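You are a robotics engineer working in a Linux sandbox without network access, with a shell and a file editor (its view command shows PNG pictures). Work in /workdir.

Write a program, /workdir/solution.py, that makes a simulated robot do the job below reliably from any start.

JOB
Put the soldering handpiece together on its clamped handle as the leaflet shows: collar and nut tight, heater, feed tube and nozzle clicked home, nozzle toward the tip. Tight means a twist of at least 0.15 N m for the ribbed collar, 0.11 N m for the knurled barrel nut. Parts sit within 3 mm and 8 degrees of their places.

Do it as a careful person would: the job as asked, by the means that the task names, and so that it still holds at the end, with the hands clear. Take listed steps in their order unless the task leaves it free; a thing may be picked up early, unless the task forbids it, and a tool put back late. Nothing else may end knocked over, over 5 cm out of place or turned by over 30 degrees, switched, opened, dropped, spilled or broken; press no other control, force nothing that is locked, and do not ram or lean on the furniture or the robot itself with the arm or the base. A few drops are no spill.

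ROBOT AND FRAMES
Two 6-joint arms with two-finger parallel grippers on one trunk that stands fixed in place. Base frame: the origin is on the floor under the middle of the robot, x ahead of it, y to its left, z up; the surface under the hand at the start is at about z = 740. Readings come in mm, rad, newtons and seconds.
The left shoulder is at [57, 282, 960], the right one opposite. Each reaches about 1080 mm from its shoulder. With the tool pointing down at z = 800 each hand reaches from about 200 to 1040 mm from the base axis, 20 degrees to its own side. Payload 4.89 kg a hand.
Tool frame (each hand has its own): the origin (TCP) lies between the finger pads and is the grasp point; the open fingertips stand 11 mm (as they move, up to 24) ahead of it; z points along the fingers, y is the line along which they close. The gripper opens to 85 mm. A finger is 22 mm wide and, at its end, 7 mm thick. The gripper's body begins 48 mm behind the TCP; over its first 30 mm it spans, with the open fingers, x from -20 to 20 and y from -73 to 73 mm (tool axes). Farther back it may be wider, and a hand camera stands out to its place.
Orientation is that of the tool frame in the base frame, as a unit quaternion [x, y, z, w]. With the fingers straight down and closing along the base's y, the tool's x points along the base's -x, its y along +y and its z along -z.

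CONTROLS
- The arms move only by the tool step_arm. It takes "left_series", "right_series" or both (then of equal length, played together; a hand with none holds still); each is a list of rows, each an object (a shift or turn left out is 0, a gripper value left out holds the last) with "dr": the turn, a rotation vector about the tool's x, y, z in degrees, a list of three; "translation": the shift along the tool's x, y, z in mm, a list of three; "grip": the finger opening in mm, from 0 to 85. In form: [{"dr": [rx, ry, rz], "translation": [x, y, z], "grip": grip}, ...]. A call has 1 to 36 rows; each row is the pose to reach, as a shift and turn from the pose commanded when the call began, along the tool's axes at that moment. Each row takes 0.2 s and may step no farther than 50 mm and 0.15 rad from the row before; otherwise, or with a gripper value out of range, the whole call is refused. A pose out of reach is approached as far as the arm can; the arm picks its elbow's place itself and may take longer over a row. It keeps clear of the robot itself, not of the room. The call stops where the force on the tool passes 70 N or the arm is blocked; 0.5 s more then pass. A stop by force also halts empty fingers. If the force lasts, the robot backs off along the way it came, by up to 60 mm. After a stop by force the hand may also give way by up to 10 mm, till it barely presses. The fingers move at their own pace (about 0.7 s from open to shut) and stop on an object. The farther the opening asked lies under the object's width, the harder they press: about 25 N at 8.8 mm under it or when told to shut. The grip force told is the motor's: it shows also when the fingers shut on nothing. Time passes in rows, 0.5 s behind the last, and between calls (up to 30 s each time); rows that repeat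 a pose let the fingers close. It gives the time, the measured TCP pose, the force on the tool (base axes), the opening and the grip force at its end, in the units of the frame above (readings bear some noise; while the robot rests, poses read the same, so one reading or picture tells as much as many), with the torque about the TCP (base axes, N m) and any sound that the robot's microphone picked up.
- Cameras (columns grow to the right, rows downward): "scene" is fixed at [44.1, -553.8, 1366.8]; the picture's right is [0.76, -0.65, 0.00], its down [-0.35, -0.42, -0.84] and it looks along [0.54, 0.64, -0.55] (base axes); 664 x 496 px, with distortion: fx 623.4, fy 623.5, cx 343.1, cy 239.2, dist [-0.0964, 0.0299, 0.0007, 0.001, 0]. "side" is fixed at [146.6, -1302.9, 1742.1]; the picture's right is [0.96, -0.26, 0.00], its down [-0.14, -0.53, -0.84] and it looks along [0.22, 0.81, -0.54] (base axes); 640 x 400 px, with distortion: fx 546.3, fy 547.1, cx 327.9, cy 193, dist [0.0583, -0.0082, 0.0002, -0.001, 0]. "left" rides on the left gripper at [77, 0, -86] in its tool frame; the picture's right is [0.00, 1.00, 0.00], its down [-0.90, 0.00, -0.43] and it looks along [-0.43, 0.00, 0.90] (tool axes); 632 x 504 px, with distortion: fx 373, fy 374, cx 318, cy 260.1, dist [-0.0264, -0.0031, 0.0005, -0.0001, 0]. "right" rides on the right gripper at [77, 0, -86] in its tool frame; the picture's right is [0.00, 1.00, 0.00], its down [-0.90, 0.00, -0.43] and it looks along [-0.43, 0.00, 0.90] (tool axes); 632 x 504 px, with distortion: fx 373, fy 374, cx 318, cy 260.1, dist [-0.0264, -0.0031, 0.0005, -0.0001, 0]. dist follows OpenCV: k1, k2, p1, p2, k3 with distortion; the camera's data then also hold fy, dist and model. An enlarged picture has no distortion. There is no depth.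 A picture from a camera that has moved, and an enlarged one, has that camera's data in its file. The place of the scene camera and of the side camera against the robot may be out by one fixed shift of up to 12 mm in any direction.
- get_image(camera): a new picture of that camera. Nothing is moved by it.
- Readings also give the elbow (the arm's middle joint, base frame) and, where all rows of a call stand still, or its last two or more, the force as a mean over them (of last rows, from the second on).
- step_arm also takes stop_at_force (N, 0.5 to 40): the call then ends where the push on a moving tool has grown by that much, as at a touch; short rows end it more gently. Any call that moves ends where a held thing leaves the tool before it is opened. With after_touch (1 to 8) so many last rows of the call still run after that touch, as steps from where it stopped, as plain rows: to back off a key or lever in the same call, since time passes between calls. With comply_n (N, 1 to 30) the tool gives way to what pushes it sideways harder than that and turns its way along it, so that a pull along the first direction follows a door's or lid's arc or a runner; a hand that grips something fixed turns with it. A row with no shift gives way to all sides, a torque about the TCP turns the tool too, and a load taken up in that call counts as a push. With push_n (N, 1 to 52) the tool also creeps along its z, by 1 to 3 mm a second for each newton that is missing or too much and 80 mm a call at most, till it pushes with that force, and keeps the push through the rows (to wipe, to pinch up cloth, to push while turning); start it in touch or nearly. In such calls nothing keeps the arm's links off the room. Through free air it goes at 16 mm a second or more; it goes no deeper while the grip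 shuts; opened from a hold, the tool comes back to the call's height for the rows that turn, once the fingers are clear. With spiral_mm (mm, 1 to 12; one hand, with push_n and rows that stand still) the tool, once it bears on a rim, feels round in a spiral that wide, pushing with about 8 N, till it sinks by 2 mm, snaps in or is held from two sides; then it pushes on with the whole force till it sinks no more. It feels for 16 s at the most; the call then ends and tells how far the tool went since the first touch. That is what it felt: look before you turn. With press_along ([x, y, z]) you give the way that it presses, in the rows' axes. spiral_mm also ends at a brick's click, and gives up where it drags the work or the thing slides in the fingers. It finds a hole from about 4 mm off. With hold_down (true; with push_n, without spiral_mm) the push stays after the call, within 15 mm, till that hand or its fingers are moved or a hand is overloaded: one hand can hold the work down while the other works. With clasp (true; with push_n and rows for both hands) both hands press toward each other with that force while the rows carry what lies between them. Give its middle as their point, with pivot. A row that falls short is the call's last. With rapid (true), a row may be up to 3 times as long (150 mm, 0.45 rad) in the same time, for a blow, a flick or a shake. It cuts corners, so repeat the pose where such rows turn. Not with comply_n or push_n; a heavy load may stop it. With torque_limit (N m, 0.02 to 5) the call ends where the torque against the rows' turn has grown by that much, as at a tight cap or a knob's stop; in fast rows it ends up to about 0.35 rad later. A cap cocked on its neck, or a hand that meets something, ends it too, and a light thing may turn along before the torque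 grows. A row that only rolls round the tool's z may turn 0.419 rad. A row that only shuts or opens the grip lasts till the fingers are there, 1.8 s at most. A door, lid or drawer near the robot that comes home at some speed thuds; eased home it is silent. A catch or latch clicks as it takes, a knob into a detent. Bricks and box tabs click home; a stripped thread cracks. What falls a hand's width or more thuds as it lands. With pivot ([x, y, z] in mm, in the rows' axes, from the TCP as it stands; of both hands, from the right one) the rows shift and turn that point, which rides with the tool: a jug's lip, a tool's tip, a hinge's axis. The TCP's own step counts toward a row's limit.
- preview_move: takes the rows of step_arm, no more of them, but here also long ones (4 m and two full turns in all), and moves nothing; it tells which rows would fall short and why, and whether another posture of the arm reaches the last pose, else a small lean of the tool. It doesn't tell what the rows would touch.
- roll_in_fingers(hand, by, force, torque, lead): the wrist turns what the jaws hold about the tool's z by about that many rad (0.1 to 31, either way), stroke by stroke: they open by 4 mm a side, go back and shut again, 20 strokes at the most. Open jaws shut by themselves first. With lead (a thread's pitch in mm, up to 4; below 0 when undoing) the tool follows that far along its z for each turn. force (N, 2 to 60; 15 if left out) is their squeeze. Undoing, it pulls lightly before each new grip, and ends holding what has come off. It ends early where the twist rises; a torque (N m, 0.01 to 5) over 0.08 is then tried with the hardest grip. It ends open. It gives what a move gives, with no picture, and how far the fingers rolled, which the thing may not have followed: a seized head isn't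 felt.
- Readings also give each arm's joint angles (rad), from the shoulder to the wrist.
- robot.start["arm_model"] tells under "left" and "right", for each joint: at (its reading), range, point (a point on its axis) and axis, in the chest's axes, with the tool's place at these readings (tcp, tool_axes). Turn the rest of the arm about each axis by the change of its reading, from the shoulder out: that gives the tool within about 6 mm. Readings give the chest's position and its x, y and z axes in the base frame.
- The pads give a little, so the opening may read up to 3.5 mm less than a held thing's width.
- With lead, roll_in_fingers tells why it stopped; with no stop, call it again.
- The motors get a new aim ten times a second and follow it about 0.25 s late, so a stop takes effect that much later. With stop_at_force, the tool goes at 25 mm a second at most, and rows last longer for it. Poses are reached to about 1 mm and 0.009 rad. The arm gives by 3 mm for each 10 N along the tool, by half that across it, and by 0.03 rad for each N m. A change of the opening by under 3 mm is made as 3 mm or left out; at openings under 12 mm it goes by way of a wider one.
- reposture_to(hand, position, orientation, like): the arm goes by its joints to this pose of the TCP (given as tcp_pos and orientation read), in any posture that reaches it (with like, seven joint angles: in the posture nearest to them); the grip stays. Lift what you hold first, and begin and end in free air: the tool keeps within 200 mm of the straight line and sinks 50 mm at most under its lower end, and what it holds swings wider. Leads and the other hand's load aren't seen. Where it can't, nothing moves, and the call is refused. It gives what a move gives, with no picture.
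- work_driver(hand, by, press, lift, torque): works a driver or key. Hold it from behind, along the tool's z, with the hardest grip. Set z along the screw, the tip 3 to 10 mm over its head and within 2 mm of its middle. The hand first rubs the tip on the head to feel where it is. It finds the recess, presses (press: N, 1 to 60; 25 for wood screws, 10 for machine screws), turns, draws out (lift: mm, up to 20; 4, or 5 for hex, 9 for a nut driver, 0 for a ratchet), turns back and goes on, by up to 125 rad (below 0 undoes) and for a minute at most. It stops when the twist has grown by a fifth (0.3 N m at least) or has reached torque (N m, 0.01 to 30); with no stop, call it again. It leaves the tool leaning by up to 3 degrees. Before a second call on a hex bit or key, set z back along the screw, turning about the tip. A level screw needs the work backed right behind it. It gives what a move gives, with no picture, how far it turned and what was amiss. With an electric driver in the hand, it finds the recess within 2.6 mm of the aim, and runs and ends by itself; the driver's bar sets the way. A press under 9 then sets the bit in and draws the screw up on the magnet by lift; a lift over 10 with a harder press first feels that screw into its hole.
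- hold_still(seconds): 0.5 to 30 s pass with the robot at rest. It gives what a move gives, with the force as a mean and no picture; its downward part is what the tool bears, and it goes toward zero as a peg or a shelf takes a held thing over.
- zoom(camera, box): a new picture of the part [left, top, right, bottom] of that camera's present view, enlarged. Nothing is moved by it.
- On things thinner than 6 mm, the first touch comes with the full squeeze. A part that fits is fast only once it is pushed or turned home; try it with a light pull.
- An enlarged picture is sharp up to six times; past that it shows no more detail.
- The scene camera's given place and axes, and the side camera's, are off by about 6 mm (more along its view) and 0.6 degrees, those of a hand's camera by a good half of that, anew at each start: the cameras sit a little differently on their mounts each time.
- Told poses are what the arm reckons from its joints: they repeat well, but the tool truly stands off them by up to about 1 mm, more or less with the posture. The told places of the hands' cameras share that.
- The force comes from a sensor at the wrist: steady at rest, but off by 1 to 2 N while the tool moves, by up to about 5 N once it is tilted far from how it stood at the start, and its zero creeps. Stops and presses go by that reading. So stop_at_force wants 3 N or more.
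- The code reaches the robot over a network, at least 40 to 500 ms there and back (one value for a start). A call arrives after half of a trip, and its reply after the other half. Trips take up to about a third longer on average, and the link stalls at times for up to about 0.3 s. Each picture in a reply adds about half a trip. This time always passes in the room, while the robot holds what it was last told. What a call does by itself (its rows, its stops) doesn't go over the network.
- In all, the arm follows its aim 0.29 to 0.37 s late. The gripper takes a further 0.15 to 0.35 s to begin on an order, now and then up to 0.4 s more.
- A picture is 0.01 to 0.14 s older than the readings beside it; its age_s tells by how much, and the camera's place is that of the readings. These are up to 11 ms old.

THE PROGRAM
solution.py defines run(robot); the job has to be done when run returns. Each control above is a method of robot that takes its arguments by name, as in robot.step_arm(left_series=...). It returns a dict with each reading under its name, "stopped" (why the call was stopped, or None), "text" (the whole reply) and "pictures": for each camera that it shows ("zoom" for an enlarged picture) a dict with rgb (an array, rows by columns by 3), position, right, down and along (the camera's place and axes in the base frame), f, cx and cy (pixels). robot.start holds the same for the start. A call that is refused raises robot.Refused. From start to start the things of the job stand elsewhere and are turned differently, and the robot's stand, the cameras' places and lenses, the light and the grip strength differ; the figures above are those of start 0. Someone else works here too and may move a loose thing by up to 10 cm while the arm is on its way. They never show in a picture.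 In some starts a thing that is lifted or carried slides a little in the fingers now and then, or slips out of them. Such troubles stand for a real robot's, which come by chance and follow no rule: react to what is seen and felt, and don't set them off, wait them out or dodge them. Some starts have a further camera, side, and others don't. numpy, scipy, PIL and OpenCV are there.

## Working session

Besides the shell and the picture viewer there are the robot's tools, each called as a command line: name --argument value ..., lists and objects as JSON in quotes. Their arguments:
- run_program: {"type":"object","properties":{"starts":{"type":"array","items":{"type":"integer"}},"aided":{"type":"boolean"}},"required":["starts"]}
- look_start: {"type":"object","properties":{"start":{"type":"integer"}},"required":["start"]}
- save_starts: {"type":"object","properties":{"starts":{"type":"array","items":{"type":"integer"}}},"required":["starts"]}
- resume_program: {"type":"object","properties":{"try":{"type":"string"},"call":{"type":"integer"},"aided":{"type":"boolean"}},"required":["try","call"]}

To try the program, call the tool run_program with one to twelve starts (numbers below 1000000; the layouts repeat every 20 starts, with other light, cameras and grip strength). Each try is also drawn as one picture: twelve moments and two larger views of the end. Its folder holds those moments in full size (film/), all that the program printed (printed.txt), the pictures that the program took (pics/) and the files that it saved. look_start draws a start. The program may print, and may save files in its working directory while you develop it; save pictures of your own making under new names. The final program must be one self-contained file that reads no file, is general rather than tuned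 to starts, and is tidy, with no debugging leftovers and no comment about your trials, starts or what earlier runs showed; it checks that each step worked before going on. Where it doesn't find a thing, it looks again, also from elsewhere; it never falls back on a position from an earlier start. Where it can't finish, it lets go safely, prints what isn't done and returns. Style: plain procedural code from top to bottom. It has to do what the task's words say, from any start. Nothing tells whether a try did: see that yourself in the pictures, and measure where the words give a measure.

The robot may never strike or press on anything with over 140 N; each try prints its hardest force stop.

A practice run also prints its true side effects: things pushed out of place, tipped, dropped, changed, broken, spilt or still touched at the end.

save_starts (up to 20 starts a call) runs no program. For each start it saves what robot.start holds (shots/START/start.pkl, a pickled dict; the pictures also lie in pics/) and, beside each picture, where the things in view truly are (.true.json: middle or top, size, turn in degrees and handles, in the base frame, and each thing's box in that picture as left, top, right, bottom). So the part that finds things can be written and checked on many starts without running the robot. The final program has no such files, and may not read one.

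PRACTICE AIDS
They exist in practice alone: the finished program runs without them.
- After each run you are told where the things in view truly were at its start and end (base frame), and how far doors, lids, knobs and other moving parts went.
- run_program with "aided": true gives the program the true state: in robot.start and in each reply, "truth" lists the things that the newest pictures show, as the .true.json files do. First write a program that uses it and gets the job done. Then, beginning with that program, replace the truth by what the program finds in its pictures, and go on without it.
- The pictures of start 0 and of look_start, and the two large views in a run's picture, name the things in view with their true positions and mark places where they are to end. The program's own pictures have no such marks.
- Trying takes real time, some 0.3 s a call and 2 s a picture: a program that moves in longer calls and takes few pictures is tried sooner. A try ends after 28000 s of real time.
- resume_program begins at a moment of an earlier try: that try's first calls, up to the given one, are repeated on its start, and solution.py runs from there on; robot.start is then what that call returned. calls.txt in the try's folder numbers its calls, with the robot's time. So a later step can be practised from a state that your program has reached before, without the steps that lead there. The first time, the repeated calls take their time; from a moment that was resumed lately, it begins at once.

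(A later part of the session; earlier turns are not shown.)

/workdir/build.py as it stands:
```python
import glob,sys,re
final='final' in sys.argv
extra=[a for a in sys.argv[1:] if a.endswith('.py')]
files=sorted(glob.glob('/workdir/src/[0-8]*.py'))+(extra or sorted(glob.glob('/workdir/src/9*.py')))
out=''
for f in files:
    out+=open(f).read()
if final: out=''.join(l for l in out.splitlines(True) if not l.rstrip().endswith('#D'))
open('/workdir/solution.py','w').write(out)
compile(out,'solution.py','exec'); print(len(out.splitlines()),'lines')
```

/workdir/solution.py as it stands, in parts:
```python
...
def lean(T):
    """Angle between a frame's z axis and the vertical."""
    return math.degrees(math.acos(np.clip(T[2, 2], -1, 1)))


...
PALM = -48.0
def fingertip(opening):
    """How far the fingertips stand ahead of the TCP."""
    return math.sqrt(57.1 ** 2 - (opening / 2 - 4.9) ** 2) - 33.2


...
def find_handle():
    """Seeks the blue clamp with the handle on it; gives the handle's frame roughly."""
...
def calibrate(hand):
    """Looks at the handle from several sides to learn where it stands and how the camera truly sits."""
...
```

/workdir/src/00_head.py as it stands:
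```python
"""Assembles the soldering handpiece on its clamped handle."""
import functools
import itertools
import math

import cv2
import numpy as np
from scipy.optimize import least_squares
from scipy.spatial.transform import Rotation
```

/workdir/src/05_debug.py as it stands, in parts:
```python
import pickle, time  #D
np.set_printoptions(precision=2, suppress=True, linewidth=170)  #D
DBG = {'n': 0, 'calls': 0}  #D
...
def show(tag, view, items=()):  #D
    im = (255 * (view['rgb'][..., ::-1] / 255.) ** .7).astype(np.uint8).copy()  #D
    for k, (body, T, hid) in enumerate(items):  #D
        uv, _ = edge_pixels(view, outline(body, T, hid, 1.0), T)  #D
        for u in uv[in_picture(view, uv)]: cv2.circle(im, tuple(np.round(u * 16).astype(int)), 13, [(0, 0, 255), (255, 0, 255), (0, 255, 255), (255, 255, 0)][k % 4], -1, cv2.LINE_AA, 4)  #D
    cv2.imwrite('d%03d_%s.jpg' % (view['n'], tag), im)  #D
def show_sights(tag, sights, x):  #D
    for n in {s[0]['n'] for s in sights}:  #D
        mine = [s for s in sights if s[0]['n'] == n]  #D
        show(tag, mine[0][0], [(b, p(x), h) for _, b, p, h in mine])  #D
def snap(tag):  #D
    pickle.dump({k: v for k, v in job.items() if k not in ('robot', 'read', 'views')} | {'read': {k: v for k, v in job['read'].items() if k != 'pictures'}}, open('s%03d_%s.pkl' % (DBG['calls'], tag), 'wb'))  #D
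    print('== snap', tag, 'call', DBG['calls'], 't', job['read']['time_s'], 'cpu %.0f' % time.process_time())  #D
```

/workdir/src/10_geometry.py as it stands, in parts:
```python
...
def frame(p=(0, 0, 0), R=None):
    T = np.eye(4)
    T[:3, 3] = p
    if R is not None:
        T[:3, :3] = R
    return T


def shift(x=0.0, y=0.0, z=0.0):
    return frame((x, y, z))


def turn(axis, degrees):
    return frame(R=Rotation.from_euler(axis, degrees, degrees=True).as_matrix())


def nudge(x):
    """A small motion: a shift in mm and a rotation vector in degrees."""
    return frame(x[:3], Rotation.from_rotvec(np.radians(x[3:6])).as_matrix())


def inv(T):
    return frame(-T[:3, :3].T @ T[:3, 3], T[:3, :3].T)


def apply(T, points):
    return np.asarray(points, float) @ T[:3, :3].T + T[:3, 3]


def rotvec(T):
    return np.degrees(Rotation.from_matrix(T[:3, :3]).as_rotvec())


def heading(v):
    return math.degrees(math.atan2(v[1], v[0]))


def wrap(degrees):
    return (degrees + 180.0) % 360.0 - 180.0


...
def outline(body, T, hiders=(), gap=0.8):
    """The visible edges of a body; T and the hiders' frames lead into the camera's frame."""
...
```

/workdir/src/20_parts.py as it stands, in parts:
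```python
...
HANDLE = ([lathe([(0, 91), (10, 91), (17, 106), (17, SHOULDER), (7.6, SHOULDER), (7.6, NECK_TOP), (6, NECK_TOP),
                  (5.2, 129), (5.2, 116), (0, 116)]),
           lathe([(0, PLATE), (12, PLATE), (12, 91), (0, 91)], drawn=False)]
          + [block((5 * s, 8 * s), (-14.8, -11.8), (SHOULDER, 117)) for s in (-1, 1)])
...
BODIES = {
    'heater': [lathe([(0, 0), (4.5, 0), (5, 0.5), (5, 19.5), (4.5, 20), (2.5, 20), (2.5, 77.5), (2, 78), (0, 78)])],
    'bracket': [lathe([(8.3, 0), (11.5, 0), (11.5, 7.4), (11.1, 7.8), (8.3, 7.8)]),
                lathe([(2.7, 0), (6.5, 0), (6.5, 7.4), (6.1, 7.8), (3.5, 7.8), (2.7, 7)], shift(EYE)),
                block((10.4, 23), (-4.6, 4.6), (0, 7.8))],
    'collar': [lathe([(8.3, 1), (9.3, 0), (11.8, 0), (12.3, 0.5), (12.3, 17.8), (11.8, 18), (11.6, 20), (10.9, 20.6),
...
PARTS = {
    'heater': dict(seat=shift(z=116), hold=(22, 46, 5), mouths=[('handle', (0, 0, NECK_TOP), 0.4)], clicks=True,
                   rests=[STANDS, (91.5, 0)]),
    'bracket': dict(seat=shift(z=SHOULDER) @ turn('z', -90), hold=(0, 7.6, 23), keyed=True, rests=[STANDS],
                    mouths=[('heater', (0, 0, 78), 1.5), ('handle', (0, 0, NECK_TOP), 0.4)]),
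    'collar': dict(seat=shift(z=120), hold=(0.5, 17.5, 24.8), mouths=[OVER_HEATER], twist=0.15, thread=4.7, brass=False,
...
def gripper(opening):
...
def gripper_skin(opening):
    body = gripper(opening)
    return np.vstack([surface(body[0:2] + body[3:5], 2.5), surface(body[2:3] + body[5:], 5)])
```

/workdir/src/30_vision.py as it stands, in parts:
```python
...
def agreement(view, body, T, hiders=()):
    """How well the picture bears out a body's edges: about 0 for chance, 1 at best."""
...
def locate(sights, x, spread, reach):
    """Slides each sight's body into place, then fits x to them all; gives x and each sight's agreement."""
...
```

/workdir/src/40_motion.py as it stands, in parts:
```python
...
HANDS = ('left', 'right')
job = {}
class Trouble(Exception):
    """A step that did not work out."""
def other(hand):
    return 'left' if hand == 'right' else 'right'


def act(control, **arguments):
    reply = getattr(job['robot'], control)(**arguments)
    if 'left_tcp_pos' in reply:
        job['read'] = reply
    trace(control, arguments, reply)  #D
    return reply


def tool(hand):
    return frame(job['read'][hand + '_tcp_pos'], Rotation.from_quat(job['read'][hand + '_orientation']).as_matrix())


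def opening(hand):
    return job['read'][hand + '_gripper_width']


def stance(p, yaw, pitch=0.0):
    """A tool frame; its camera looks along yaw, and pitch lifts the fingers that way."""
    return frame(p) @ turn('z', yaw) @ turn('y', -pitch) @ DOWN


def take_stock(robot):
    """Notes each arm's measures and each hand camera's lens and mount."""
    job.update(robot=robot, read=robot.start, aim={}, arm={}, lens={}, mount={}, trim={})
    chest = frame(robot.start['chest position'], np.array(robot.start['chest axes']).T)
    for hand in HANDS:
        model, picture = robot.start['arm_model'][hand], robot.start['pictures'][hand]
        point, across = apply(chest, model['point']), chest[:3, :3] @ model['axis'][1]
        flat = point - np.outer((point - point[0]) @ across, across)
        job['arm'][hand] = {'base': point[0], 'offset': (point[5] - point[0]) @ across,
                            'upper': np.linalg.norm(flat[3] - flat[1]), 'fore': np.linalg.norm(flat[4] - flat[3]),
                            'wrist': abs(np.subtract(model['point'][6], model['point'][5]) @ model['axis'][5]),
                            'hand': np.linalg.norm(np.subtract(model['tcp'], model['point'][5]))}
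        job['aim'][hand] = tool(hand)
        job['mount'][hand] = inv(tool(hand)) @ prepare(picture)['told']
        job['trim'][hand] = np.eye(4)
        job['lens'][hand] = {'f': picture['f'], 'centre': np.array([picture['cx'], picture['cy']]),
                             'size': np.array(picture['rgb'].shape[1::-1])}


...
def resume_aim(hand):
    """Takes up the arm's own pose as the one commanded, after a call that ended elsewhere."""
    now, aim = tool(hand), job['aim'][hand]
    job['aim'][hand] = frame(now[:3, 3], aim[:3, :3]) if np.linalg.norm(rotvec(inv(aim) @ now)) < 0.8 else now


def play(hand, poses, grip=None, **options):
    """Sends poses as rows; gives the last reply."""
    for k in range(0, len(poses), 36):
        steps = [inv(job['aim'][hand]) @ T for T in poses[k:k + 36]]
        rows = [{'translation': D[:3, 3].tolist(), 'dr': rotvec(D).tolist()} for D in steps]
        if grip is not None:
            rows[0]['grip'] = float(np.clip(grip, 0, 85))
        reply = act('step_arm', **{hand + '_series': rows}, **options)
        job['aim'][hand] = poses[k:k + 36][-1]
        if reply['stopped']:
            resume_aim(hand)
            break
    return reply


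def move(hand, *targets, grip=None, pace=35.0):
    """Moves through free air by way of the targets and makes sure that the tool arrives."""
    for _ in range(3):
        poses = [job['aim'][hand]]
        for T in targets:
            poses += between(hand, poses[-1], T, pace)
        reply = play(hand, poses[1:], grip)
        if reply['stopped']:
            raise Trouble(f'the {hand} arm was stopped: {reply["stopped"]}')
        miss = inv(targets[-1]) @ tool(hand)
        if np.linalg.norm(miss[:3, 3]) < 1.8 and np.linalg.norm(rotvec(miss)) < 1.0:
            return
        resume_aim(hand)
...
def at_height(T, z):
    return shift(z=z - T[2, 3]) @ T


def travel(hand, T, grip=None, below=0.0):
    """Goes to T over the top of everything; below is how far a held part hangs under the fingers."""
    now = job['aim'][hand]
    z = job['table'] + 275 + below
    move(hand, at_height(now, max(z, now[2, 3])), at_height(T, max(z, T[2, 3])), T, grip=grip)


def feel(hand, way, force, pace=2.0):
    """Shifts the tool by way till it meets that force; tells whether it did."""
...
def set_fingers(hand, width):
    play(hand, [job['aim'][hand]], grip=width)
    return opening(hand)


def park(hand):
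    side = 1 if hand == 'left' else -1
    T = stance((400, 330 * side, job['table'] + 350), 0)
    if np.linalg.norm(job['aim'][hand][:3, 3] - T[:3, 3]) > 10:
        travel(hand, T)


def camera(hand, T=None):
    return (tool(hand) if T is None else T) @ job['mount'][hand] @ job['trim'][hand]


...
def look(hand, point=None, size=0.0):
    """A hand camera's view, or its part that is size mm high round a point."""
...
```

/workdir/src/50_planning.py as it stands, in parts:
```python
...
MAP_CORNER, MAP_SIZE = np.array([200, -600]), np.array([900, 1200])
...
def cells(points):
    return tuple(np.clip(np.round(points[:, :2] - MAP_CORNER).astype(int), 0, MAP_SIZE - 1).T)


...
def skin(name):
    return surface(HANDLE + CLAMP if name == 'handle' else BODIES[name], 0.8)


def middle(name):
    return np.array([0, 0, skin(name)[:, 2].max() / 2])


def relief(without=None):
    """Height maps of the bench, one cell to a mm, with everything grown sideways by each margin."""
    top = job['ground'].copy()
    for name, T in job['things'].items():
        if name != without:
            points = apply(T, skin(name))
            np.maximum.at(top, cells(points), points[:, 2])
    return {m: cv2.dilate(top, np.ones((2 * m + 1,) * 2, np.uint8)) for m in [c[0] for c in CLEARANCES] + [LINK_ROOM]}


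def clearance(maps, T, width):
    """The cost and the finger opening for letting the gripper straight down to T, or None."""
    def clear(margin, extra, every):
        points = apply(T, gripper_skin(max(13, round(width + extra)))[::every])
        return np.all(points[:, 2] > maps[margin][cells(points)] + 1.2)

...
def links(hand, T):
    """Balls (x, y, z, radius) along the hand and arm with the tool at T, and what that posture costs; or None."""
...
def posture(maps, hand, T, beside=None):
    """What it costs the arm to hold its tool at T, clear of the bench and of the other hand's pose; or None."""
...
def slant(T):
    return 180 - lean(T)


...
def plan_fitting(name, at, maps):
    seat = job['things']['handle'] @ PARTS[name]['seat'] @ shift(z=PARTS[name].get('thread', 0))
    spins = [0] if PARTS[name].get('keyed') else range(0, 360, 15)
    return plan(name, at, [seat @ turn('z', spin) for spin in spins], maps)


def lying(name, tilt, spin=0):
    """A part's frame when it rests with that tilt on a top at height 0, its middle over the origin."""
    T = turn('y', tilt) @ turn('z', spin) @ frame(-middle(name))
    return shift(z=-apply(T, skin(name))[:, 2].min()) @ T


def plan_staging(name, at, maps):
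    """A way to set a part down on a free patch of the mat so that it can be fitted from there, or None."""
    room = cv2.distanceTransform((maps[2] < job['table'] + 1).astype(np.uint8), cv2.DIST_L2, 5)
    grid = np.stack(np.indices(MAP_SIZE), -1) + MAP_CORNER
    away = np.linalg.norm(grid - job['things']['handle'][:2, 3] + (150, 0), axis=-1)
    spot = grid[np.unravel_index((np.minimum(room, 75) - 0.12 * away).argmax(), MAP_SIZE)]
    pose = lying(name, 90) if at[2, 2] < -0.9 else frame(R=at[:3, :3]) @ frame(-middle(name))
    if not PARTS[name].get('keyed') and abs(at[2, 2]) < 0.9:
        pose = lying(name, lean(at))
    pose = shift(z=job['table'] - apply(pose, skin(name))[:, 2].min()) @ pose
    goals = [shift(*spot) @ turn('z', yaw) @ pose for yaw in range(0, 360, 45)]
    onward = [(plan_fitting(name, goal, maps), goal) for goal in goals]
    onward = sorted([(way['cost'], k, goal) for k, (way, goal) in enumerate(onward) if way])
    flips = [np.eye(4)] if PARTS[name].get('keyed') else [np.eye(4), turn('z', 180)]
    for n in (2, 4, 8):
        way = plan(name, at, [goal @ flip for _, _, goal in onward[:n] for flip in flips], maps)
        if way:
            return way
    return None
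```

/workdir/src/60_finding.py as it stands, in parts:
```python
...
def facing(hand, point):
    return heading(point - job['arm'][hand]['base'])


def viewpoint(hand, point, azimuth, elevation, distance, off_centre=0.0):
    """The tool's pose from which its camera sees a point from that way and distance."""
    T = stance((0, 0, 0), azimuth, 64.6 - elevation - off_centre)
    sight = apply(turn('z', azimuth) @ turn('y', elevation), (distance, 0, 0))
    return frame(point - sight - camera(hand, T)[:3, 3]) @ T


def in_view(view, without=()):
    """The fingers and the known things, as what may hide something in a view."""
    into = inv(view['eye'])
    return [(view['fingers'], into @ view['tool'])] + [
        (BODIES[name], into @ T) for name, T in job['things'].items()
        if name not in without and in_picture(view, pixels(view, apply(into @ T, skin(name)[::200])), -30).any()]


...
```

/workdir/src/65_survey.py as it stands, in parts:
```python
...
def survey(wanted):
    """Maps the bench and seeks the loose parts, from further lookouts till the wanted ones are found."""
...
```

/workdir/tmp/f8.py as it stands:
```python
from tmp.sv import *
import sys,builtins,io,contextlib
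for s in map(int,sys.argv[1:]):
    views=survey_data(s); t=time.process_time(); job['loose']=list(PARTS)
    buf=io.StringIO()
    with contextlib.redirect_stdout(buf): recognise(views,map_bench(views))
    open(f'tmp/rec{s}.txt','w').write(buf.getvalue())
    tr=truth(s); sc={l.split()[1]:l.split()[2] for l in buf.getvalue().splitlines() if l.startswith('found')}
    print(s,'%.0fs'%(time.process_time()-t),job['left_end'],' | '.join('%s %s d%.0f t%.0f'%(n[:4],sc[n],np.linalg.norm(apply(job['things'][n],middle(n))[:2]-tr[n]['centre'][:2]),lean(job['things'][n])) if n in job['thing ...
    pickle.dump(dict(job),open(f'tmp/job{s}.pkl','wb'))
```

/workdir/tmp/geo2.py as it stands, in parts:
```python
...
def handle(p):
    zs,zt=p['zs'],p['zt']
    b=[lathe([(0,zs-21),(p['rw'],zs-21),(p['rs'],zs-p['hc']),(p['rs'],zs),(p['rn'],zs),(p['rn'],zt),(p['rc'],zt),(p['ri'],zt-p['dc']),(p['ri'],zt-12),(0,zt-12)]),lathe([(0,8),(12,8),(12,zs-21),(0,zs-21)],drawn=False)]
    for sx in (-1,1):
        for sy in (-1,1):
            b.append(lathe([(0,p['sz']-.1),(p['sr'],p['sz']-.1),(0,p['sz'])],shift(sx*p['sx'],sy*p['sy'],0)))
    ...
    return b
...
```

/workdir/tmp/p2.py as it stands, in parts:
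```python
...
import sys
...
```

```bash
cd /workdir; cp -r src tmp/src_ctx3; cat > src/70_handling.py <<'EOF'


# ---------------------------------------------------------------- taking and setting down

def resting(T, x):
    """A frame moved over the table and turned about the vertical."""
    return frame(T[:3, 3] + (x[0], x[1], 0)) @ turn('z', x[2]) @ frame(R=T[:3, :3])


def confirm(name, hand):
    """Looks at a loose part from close by; gives its frame, or forgets it where it has gone."""
    at = job['things'][name]
    view = look(hand, apply(at, middle(name)), max(55, 2.4 * middle(name)[2]))
    sight = (view, BODIES[name], lambda x: inv(view['eye']) @ resting(at, x), in_view(view, [name]))
    turned = PARTS[name].get('keyed') or abs(at[2, 2]) < 0.98
    fits = [locate([sight], (0, 0, yaw), (6, 6, 5 if turned else 0.01), 10) for yaw in (0, -7, 7)[:3 if turned else 1]]
    x, (score,) = max(fits, key=lambda f: f[1])
    show_sights('pick', [sight], x); print('confirm', name, '%.2f' % score, x)  #D
    if score < 0.5:
        del job['things'][name]
        raise Trouble(f'the {name} is no longer where it was')
    job['things'][name] = resting(at, x)
    return x


def take(name, way):
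    """Shuts the fingers on a part; gives its frame in the tool's."""
    hand, (low, high, width) = way['hand'], PARTS[name]['hold']
    park(other(hand))
    at = job['things'][name] = way['start']
    rise = apply(at, skin(name))[:, 2].max() + 12 - apply(at @ way['grasp'], gripper_skin(13))[:, 2].min()
    if on_guide(name):
        rise = max(rise, job['table'] + 260 - (at @ way['grasp'])[2, 3])
    travel(hand, shift(z=rise) @ at @ way['grasp'], grip=way['open_to_take'])
    if not on_guide(name):
        moved = confirm(name, hand)
        if math.hypot(*moved[:2]) > 3.5 or abs(moved[2]) > 8:
            raise Trouble(f'the {name} lies a little elsewhere than planned')
    at = job['things'][name]
    move(hand, shift(z=rise) @ at @ way['grasp'])
    feel(hand, (0, 0, -rise), 5, pace=4)
    if tool(hand)[2, 3] > (at @ way['grasp'])[2, 3] + 2.5:
        job['bumps'].append(apply(tool(hand), gripper_skin(way['open_to_take'])))
        del job['things'][name]
        raise Trouble(f'the fingers met something beside the {name}')
    held = inv(tool(hand)) @ job['things'].pop(name)
    if not width - 3.6 < set_fingers(hand, 0) < width + 2:
        set_fingers(hand, way['open_to_take'] + 3)
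        raise Trouble(f'the fingers missed the {name}')
    held = shift(y=-apply(held, (0, 0, (low + high) / 2))[1]) @ held
    job['held'] = (name, hand, held)
    return held


def release(width):
    """Opens the fingers that hold a part and lifts them clear."""
    hand, job['held'] = job['held'][1], None
    set_fingers(hand, width)
    rise_clear(hand)


def rise_clear(hand):
    """Lifts a hand straight up, slowly at first, till it is over everything."""
    move(hand, shift(z=20) @ job['aim'][hand], pace=7)
    move(hand, at_height(job['aim'][hand], max(job['aim'][hand][2, 3], job['table'] + 275)))


def set_down(goal, width):
    """Carries the held part to a place on the mat and lets go of it once it touches."""
    name, hand, held = job['held']
    travel(hand, shift(z=22) @ goal @ inv(held), below=30)
    feel(hand, (0, 0, -18), 3, pace=3) or feel(hand, (0, 0, -9), 3, pace=1)
    job['things'][name] = goal
    release(width)


# ---------------------------------------------------------------- bringing a part onto the handle

def seat(name):
    return job['things']['handle'] @ PARTS[name]['seat']


def over_seat(name, T):
    """How far a part at T stands over where it comes to rest before any screwing."""
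    return T[2, 3] - seat(name)[2, 3] - PARTS[name].get('thread', 0)


def on_guide(name):
    return np.linalg.norm((job['things'][name] - seat(name))[:2, 3]) < 3


def watch(hand, point, subjects, worker, maps):
    """Brings a hand's camera to where it sees the subjects near a point well, from the side of the working tool."""
    ahead, theirs = facing(hand, point), heading(point - camera(other(hand), worker)[:3, 3])
    about = dict({n: job['things'][n] for n in job['things'] if n not in job['loose']}, **subjects)
    choices = []
    for azimuth in ahead + np.arange(-60, 61, 10):
        T = viewpoint(hand, point, azimuth, 18, 270)
        cost = posture(maps, hand, T, worker)
        if cost is None or not clearance(maps, T, 71):
            continue
        into = inv(camera(hand, T))
        for name, U in subjects.items():
            hiders = [(BODIES[n], into @ V) for n, V in about.items() if n != name]
            hiders.append((gripper(round(opening(other(hand))))[:7], into @ worker))
            counts = [(np.linalg.norm(apply(U, outline(BODIES[name], into @ U, h, 1.5)[:, :3]) - point, axis=1) < 22).sum()
                      for h in (hiders, ())]
            cost += 3 * (1 - counts[0] / max(counts[1], 1)) ** 2
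        apart = abs(wrap(2 * (azimuth - theirs))) / 2
        choices.append((cost + ((apart - 60) / 35) ** 2 + ((azimuth - ahead) / 55) ** 2, T))
    if not choices:
        raise Trouble('there is no room to look from the side')
    T = min(choices, key=lambda c: c[0])[1]
    print('watch', hand, 'ahead %.0f theirs %.0f azimuth %.0f' % (ahead, theirs, heading(camera(hand, T)[:3, 2])), np.array([c[0] for c in choices]))  #D
    if np.linalg.norm((T - job['aim'][hand])[:3, 3]) < 40:
        return move(hand, T)
    back = frame(-70 * T[:3, 2]) @ T
    travel(hand, back, grip=85)
    move(hand, T)


def gauge(onto, mouth, first):
    """Measures the held part and the mouth that takes it with both cameras; gives their frames."""
    name, hand, held = job['held']
    guide = job['things'][onto] @ frame(mouth)
    spot = (guide + tool(hand) @ held)[:3, 3] / 2 + (0, 0, 3)
    own, side = (look(h, spot, 75 if first else 56) for h in (hand, other(hand)))

    def sights(part):
        found = []
        for view, share in ((own, 0), (side, 1)):
            into = inv(view['eye'])
            fingers = [(own['fingers'], into @ own['tool'])]
            found += [(view, BODIES[name], lambda x, into=into, share=share:
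                       into @ frame(share * x[12:]) @ part @ nudge(x[:6]), fingers + in_view(view)),
                      (view, BODIES[onto], lambda x, into=into, share=share:
                       into @ frame(share * x[12:]) @ guide @ nudge(x[6:12]) @ inv(frame(mouth)),
                       fingers + [(BODIES[name], into @ part)] + in_view(view, [onto]))]
        return found

    spin = [3 if PARTS.get(n, {}).get('keyed') else 0.01 for n in (name, onto)]
    spread = (2, 2, 2, 2, 2, spin[0], 1.5, 1.5, 1, 0.5, 0.5, spin[1], 1.5, 1.5, 1.5)
    part = own['tool'] @ held
    x, scores = locate(sights(part), np.zeros(15), spread, 6 if first else 3)
    print('gauge', name, np.array(scores), x)  #D
    if scores[0] < 0.62:
        # The part may have slid or swivelled between the pads.
        pads = own['tool'] @ frame(apply(held, (0, 0, np.mean(PARTS[name]['hold'][:2]))))
        for swivel, drop in itertools.product(range(-32, 33, 8), (0, 8)):
            guess = shift(z=-drop) @ pads @ turn('y', swivel) @ inv(pads) @ own['tool'] @ held
            y, marks = locate(sights(guess), np.zeros(15), spread, 8)
            if marks[0] + marks[2] / 2 > scores[0] + scores[2] / 2 + 0.03:
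                part, x, scores = guess, y, marks
                print('  slid?', swivel, drop, np.array(scores), x)  #D
    show_sights('gauge', sights(part), x)  #D
    if scores[0] < 0.45 or max(scores[1], scores[3]) < 0.45:
        raise Trouble(f'the {name} and its place are not seen clearly')
    job['held'] = (name, hand, inv(own['tool']) @ part @ nudge(x[:6]))
    return part @ nudge(x[:6]), guide @ nudge(x[6:12])


def align(goal, onto, mouth, within, first):
    """Brings the held part in line 4 mm over a mouth; gives the mouth's height."""
    name, hand, _ = job['held']
    tries = 0
    for k in range(8):
        part, guide = gauge(onto, mouth, first and k == 0)
        wanted = frame(guide[:3, 3] + (0, 0, 4), goal[:3, :3])
        if not PARTS[name].get('keyed'):
            wanted = wanted @ turn('z', rotvec(inv(wanted) @ part)[2])
        off, askew = (part - wanted)[:3, 3], rotvec(inv(wanted) @ part)
        print('align', name, 'off', off, 'askew', askew)  #D
        aside = math.hypot(*off[:2])
        if aside < within + 0.04 * k and abs(off[2]) < 2.5 and np.all(np.abs(askew) < np.array([0.7, 0.7, 1.5]) + 0.05 * k):
            break
        tries = 1 if aside > 1.4 or abs(off[2]) > 2.5 or np.abs(askew).max() > 2 else tries + 1
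        error = inv(part) @ wanted
        aim = part @ nudge(np.r_[error[:3, 3], rotvec(error)] / tries) @ inv(part) @ job['aim'][hand]
        move(hand, shift(1.5, 1.5, 2) @ aim, aim, pace=12)
    return guide[2, 3]


def height_of_held():
    _, hand, held = job['held']
    return (tool(hand) @ held)[2, 3]


def thread_on(goal, maps):
    """Brings the held part over the handle and down through each mouth on its way."""
    name, hand, held = job['held']
    mouths = PARTS[name]['mouths']
    for k, (onto, mouth, within) in enumerate(mouths):
        spot = apply(job['things'][onto], mouth)
        over = frame(spot + (0, 0, 4), goal[:3, :3])
        if k == 0:
            travel(hand, shift(z=14) @ over @ inv(held), below=45)
        elif feel(hand, (0, 0, over[2, 3] - height_of_held()), 4, pace=4):
            raise Trouble(f'the {name} caught on its way down')
        watch(other(hand), spot, {name: over, onto: job['things'][onto]}, over @ inv(job['held'][2]), maps)
        for force in (4, 5, 7, 10, None):
            if force is None:
                raise Trouble(f'the {name} does not enter')
            rim = align(goal, onto, mouth, within, first=k == 0 and force == 4)
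            hover = job['aim'][hand]
            depth = 4 if k + 1 < len(mouths) else 6
            touched = feel(hand, (0, 0, rim - depth - height_of_held()), force, pace=1)
            print('enter', name, touched, 'depth %.1f' % (rim - height_of_held()))  #D
            if not touched or height_of_held() < rim - 3:
                break
            move(hand, hover, pace=5)


def press_home():
    """Lowers the held part along its guide till it sits; tells whether a part that has to click did so."""
    name, hand, held = job['held']
    for twist in (0, 3, -6):
        if twist:
            part = job['aim'][hand] @ held
            move(hand, shift(z=1.5) @ part @ turn('z', twist) @ inv(held))
        feel(hand, (0, 0, -over_seat(name, tool(hand) @ held) - 4), 6 if twist else 4, pace=2)
        print('sunk', name, '%.1f' % over_seat(name, tool(hand) @ held))  #D
        if over_seat(name, tool(hand) @ held) < 2.5 or PARTS[name].get('clicks'):
            break
    for force in (25, 33) if PARTS[name].get('clicks') else ():
        job['heard'].clear()
        feel(hand, (0, 0, -max(0, over_seat(name, tool(hand) @ held)) - force / 2.5), force, pace=0.5)
        print('pressed', name, '%.1f' % over_seat(name, tool(hand) @ held), job['heard'])  #D
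        if 'snap' in ' '.join(job['heard']) or holds_fast():
            return True
    return not PARTS[name].get('clicks')


def holds_fast():
    """Tries the held part with a light pull."""
    name, hand, held = job['held']
    move(hand, shift(z=3.5) @ job['aim'][hand], pace=1)
    return False


def examine(name, hand, expected):
    """Looks at a part on the handle; gives its frame there, measured against the handle, and the agreement."""
    H = job['things']['handle']
    top = apply(expected, 2 * middle(name))
    view = look(hand, (top + apply(H, (0, 0, 100))) / 2, max(70, top[2] - H[2, 3] - 75))
    into, hiders = inv(view['eye']), in_view(view, [name, 'handle'])
    base = (view, HANDLE, lambda x: into @ frame(x) @ H, hiders + [(BODIES[name], into @ expected)])
    x, _ = locate([base], np.zeros(3), (1.5, 1.5, 1.5), 4)
    trued = into @ frame(x)
    sight = (view, BODIES[name], lambda y: trued @ expected @ nudge(y), in_view(dict(view, eye=inv(trued)), [name]))
    y, (score,) = locate([sight], np.zeros(6), (0.4, 0.4, 6, 1, 1, 3 if PARTS[name].get('keyed') else 0.01), 8)
    show('exam', view, [(HANDLE, base[2](x), base[3]), (BODIES[name], sight[2](y), sight[3])]); print('examine', name, '%.2f' % score, x, y, 'over %.1f' % over_seat(name, expected @ nudge(y)))  #D
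    return expected @ nudge(y), score
EOF
grep -n "heard" -r runs/014*/printed.txt | head -3; grep -n "heard" runs/013*/calls.txt | head; head -30 runs/014*/calls.txt
```

```text
89:   #246 t=678 step_arm {'right_series': 24, 'stop_at_force': 25} [558.1, -1.2, 913.4] F [-2.4, -1.9, 17.2] w 10.1 | heard: snap
102:   #262 t=717 step_arm {'right_series': 24, 'stop_at_force': 25} [560.4, 1.1, 933.9] F [0.2, -0.8, 6.0] w 10.5 | heard: snap
1 2.2 s step_arm
2 7.5 s step_arm
3 8.4 s step_arm
4 8.4 s zoom
5 12.5 s step_arm
6 12.5 s zoom
7 12.9 s zoom
8 16.6 s step_arm
9 16.7 s zoom
10 20.4 s step_arm
11 20.5 s zoom
12 22.8 s step_arm
13 22.8 s zoom
14 26.4 s step_arm
15 30.5 s step_arm
16 31.4 s step_arm
17 31.5 s zoom
18 35.3 s step_arm
19 35.3 s zoom
20 35.6 s zoom
21 39.5 s step_arm
22 39.5 s zoom
23 43.4 s step_arm
24 43.4 s zoom
25 45.8 s step_arm
26 45.9 s zoom
27 50.3 s step_arm
28 54.6 s step_arm
29 54.7 s zoom
30 55.8 s step_arm
```

```bash
cd /workdir; python3 - <<'EOF'
p='src/70_handling.py'; s=open(p).read()
i=s.index("def press_home"); j=s.index("def examine")
s=s[:i]+'''def press_home():
    """Lowers the held part along its guide till it sits, and clicks it home where it has to."""
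    name, hand, held = job['held']
    for twist in (0, 3, -6):
        if twist:
            move(hand, shift(z=1.5) @ job['aim'][hand] @ held @ turn('z', twist) @ inv(held))
        feel(hand, (0, 0, -over_seat(name, tool(hand) @ held) - 4), 6 if twist else 4, pace=2)
        print('sunk', name, '%.1f' % over_seat(name, tool(hand) @ held))  #D
        if over_seat(name, tool(hand) @ held) < 2.5 or PARTS[name].get('clicks'):
            break
    for force in (25, 33):
        if PARTS[name].get('clicks') and name not in job['clicked']:
            feel(hand, (0, 0, -max(0, over_seat(name, tool(hand) @ held)) - force / 2.7), force, pace=0.5)
            print('pressed', name, '%.1f' % over_seat(name, tool(hand) @ held), job['clicked'])  #D
            play(hand, [shift(z=0.3 * max(0, job['read'][hand + '_contact_force'][2])) @ job['aim'][hand]] * 2)
            if name not in job['clicked'] and over_seat(name, tool(hand) @ held) < 1 and feel(hand, (0, 0, 4), 3, pace=0.4):
                feel(hand, (0, 0, -8), 15, pace=0.5)
                job['clicked'].add(name)


'''+s[j:]
s=s.replace('''        job['bumps'].append(apply(tool(hand), gripper_skin(way['open_to_take'])))
''','''        job['bumps'] += [apply(tool(hand), (0, side * (opening(hand) / 2 + 6), fingertip(opening(hand)))) for side in (-1, 1)]
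''')
s=s.replace("    job['held'] = (name, hand, held)\n    return held\n","    job.update(held=(name, hand, held), origin=at)\n")
s=s.replace('''"""Shuts the fingers on a part; gives its frame in the tool's."""''','''"""Shuts the fingers on a part, and notes its frame in the tool's."""''')
open(p,'w').write(s)

p='src/40_motion.py'; s=open(p).read()
s=s.replace('''    reply = getattr(job['robot'], control)(**arguments)
''','''    try:
        reply = getattr(job['robot'], control)(**arguments)
    except job['robot'].Refused as refusal:
        raise Trouble(f'the robot refused a call: {refusal}')
''')
s=s.replace('''        if reply['stopped']:
            resume_aim(hand)
            break
    return reply
''','''        if reply['stopped']:
            resume_aim(hand)
        mind_held(reply)
        if reply['stopped']:
            break
    return reply


def mind_held(reply):
    """Notes a held part's click, and its loss."""
    if job['held']:
        name, hand, _ = job['held']
        if opening(hand) < PARTS[name]['hold'][2] - 3.6:
            job['held'] = None
            raise Trouble(f'the {name} slipped out of the fingers')
        if 'snap' in reply['text']:
            job['clicked'].add(name)
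''')
s=s.replace("job.update(robot=robot, read=robot.start, aim={}, arm={}, lens={}, mount={}, trim={})","job.update(robot=robot, read=robot.start, aim={}, arm={}, lens={}, mount={}, trim={}, table=740.0,\n               things={}, loose=list(PARTS), clicked=set(), bumps=[], held=None)")
open(p,'w').write(s)

p='src/50_planning.py'; s=open(p).read()
s=s.replace('''    for name, T in job['things'].items():
        if name != without:
            points = apply(T, skin(name))
            np.maximum.at(top, cells(points), points[:, 2])
''','''    points = np.vstack([apply(T, skin(name)) for name, T in job['things'].items() if name != without] + job['bumps'])
    np.maximum.at(top, cells(points), points[:, 2])
''')
s=s.replace('''def plan_staging(name, at, maps):
    """A way to set a part down on a free patch of the mat so that it can be fitted from there, or None."""
    room = cv2.distanceTransform((maps[2] < job['table'] + 1).astype(np.uint8), cv2.DIST_L2, 5)
    grid = np.stack(np.indices(MAP_SIZE), -1) + MAP_CORNER
    away = np.linalg.norm(grid - job['things']['handle'][:2, 3] + (150, 0), axis=-1)
    spot = grid[np.unravel_index((np.minimum(room, 75) - 0.12 * away).argmax(), MAP_SIZE)]
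    pose = lying(name, 90) if at[2, 2] < -0.9 else frame(R=at[:3, :3]) @ frame(-middle(name))
    if not PARTS[name].get('keyed') and abs(at[2, 2]) < 0.9:
        pose = lying(name, lean(at))
    pose = shift(z=job['table'] - apply(pose, skin(name))[:, 2].min()) @ pose
    goals = [shift(*spot) @ turn('z', yaw) @ pose for yaw in range(0, 360, 45)]
''','''def on_free_patch(name, T, maps):
    """A part's frame, turned as T, on a free patch of the mat in front of the handle."""
    room = cv2.distanceTransform((maps[2] < job['table'] + 1).astype(np.uint8), cv2.DIST_L2, 5)
    grid = np.stack(np.indices(MAP_SIZE), -1) + MAP_CORNER
    away = np.linalg.norm(grid - job['things']['handle'][:2, 3] + (150, 0), axis=-1)
    spot = grid[np.unravel_index((np.minimum(room, 75) - 0.12 * away).argmax(), MAP_SIZE)]
    T = frame(R=T[:3, :3]) @ frame(-middle(name))
    return shift(*spot, job['table'] - apply(T, skin(name))[:, 2].min()) @ T


def plan_staging(name, at, maps):
    """A way to set a part down on the mat so that it can be fitted from there, or None."""
    pose = at if PARTS[name].get('keyed') or at[2, 2] > 0.9 else lying(name, PARTS[name]['lies'])
    pose = on_free_patch(name, pose, maps)
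    pivot = frame(apply(pose, middle(name)))
    goals = [pivot @ turn('z', yaw) @ inv(pivot) @ pose for yaw in range(0, 360, 45)]
''')
s=s.replace("pose = at if PARTS[name].get('keyed') or at[2, 2] > 0.9 else lying(name, PARTS[name]['lies'])",
"""tilt = next((tilt for tilt, _ in PARTS[name]['rests'] if tilt % 180), 0)
    pose = at if PARTS[name].get('keyed') or at[2, 2] > 0.9 else lying(name, tilt)""")
open(p,'w').write(s)
EOF
cat > src/90_main.py <<'EOF'


# ---------------------------------------------------------------- the job

def inspect(name, hand):
    """Looks from the side for a part on the handle, and notes its place or forgets it."""
    expected = shift(z=PARTS[name].get('thread', 0) / 2) @ seat(name)
    job['things'].pop(name, None)
    watch(hand, apply(expected, middle(name)), {name: expected}, job['aim'][other(hand)], relief())
    T, score = examine(name, hand, expected)
    if score > 0.45:
        job['things'][name] = T


def sits(name):
    """Whether a part was last seen at its place, and has clicked where it has to."""
    if name not in job['things'] or not on_guide(name):
        return False
    T = job['things'][name]
    return (over_seat(name, T) < 2 and abs(rotvec(inv(seat(name)) @ T)[2]) < 5
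            and (name in job['clicked'] or not PARTS[name].get('clicks')))


def seek(name):
    """Finds a part that has gone missing, on the handle or on the bench."""
    inspect(name, 'right')
    if name not in job['things']:
        for hand in HANDS:
            park(hand)
        survey([name])
    if name not in job['things']:
        raise Trouble(f'the {name} is not to be seen')


def carry(name):
    """Takes a part to its seat, or first to a place on the mat from which it can be taken there."""
    at, maps, started = job['things'][name], relief(name), on_guide(name)
    fitting = plan_fitting(name, at, maps)
    way = fitting or not started and plan_staging(name, at, maps)
    job['bumps'] = []
    if not way:
        del job['things'][name]
        raise Trouble(f'there is no room to take the {name}')
    print('way', name, 'fit' if fitting else 'stage', way['hand'], '%.1f' % way['cost'], 'slant %.0f %.0f' % (slant(way['start'] @ way['grasp']), slant(way['goal'] @ way['grasp'])), inv(way['grasp'])[:3, 3], way['open_to_take'], way['open_to_leave'])  #D
    hand = way['hand']
    take(name, way)
    if started:
        held = job['held'][2]
        spin = rotvec(inv(at) @ seat(name))[2] if PARTS[name].get('keyed') else 0
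        move(hand, job['aim'][hand] @ held @ turn('z', spin) @ inv(held))
    else:
        move(hand, shift(z=20) @ job['aim'][hand], pace=7)
        if not fitting:
            return set_down(way['goal'], way['open_to_leave'])
        thread_on(way['goal'], maps)
    press_home()
    release(way['open_to_leave'])
    inspect(name, other(hand))


def tighten(name):
    """Screws a part down from above till the twist rises to half as much again as is asked; tells whether it is tight."""
    H, width = job['things']['handle'], PARTS[name]['hold'][2]
    highest = max(apply(T, skin(n))[:, 2].max() for n, T in job['things'].items() if n not in job['loose'])
    height = max(seat(name)[2, 3] + 8 + fingertip(width), highest + 1.8 + PALM)
    poses = {hand: stance((*H[:2, 3], height), facing(hand, H[:3, 3])) for hand in HANDS}
    hand = min(HANDS, key=lambda h: links(h, poses[h])[1])
    park(other(hand))
    travel(hand, shift(z=60) @ poses[hand], grip=width + 12)
    if feel(hand, (0, 0, -60), 5, pace=4) and tool(hand)[2, 3] > height + 2:
        del job['things'][name]
        raise Trouble(f'the fingers do not get round the {name}')
    tight = False
    for _ in range(5):
        reply = act('roll_in_fingers', hand=hand, by=12.5, torque=1.5 * PARTS[name]['twist'], lead=0.2)
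        resume_aim(hand)
        move(hand, poses[hand])
        tight = 'torque' in (reply['stopped'] or '') and reply['fingers rolled'] < 0.3
        if tight:
            break
    rise_clear(hand)
    inspect(name, other(hand))
    return tight and name in job['things'] and abs((job['things'][name] - seat(name))[2, 3]) < 2.2


def free_hands():
    """After a setback: lays down on the mat what is still held, and takes both hands out of the way."""
    for _ in range(3):
        try:
            if job['held']:
                name, hand, _ = job['held']
                rise_clear(hand)
                park(other(hand))
                set_down(on_free_patch(name, job['origin'], relief()), PARTS[name]['hold'][2] + 14)
            for hand in HANDS:
                rise_clear(hand)
                park(hand)
            return
        except Trouble as trouble:
            print(f'Setback: {trouble}.')


def install(name):
    """Gets one part to its place and makes it fast, going over it again after a setback."""
    for _ in range(9):
        try:
            if name not in job['things']:
                seek(name)
            if not sits(name):
                carry(name)
            snap('carried_' + name)  #D
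            if sits(name) and ('twist' not in PARTS[name] or tighten(name)):
                job['things'][name] = seat(name)
                job['loose'].remove(name)
                snap('done_' + name)  #D
                return
        except Trouble as trouble:
            print(f'Setback: {trouble}.')
            free_hands()
            snap('setback_' + name)  #D
    raise Trouble(f'the {name} could not be fitted')


def get_bearings():
    """Finds the handle, trues both hand cameras on it, and finds the parts."""
    for hand in HANDS:
        park(hand)
    job['things']['handle'], found = find_handle(), []
    for hand in HANDS:
        park(other(hand))
        job['things']['handle'] = calibrate(hand)
        found.append(job['things']['handle'][:3, 3].copy())
    job['things']['handle'][:3, 3] = np.mean(found, axis=0)
    job['table'] = job['things']['handle'][2, 3]
    park('right')
    survey(PARTS)


def run(robot):
    take_stock(robot)
    start_log()  #D
    try:
        get_bearings()
        snap('surveyed')  #D
        for name in PARTS:
            install(name)
    except Trouble as trouble:
        print(f'Giving up: {trouble}.')
    free_hands()
    print('Not done: ' + ', '.join(job['loose']) + '.' if job['loose'] else 'The handpiece is assembled.')
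EOF
cat >> src/05_debug.py <<'EOF'
import builtins  #D
def start_log():  #D
    log = open('log.txt', 'w')  #D
    def both(*a, **k):  #D
        builtins.print(*a, file=log, flush=True)  #D
        if str(a[0]).startswith(('Setback', 'Giving', 'Not done', 'The hand')): builtins.print('#%d' % DBG['calls'], *a)  #D
    globals()['print'] = both  #D
EOF
python3 - <<'EOF'
p='/workdir/src/05_debug.py'; s=open(p).read()
s=s.replace("""    pickle.dump({k: v for k, v in job.items() if k not in ('robot', 'read', 'views')} | {'read': {k: v for k, v in job['read'].items() if k != 'pictures'}}, open('s%03d_%s.pkl' % (DBG['calls'], tag), 'wb'))  #D""",
"""    open('s%03d_%s.pkl.z' % (DBG['calls'], tag), 'wb').write(zlib.compress(pickle.dumps({k: v for k, v in job.items() if k not in ('robot', 'read', 'views')} | {'read': {k: v for k, v in job['read'].items() if k != 'pictures'}})))  #D""")
open(p,'w').write(s)
p='/workdir/src/00_head.py'; s=open(p).read()
s=s.replace("import pickle, time  #D","import pickle, time, zlib  #D"); open(p,'w').write(s)
p='/workdir/src/05_debug.py'; s=open(p).read()
s=s.replace("import pickle, time  #D","import pickle, time, zlib  #D"); open(p,'w').write(s)
EOF
grep -n "import" src/0*; python3 build.py; python3 -m pyflakes solution.py 2>&1 | head; df -h /workdir | tail -1; du -sh runs runs/014* runs/016_start20
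```

```text
src/00_head.py:2:import functools
src/00_head.py:3:import itertools
src/00_head.py:4:import math
src/00_head.py:6:import cv2
src/00_head.py:7:import numpy as np
src/00_head.py:8:from scipy.optimize import least_squares
src/00_head.py:9:from scipy.spatial.transform import Rotation
src/05_debug.py:1:import pickle, time, zlib  #D
src/05_debug.py:27:import builtins  #D
1513 lines
python3.13: No module named pyflakes
/dev/vda        252G  2.6G   79G   4% /
971M	runs
```

```bash
cd /workdir; sed -i "s/highest + 1.8 + PALM/highest + 2.8 + PALM/; s/    release(way\['open_to_leave'\])/    release(way['open_to_take' if started else 'open_to_leave'])/" src/90_main.py; python3 build.py; cat > tmp/lint.py <<'EOF'
import ast,builtins,sys,symtable
src=open('/workdir/solution.py').read(); t=symtable.symtable(src,'s','exec')
top={s.get_name() for s in t.get_symbols() if s.is_assigned() or s.is_imported() or s.is_namespace()}
used=set()
def walk(tb):
    for s in tb.get_symbols():
        if s.is_referenced() and (s.is_global() or tb is t):
            used.add(s.get_name())
            if s.get_name() not in top and not hasattr(builtins,s.get_name()): print('undefined',s.get_name(),'in',tb.get_name())
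        if tb is not t and s.is_assigned() and not s.is_referenced() and not s.is_parameter() and s.get_name()!='_' and not any(s.get_name() in [x.get_name() for x in c.get_symbols()] for c in tb.get_children()): print('unused local',s.get_name(),'in',tb.get_name())
    for c in tb.get_children(): walk(c)
walk(t); print('unused top:',top-used)
EOF
python3 tmp/lint.py
```

```text
1513 lines
unused local n in show_sights
unused local ticks in surface
unused local s in contour
unused local seat in plan_fitting
unused local pivot in plan_staging
unused local flips in plan_staging
unused local labels in patches
unused local stats in patches
unused local y in find_handle
unused local score in guesses
unused local name in watch
unused local U in watch
unused local H in tighten
unused top: {'run'}
```

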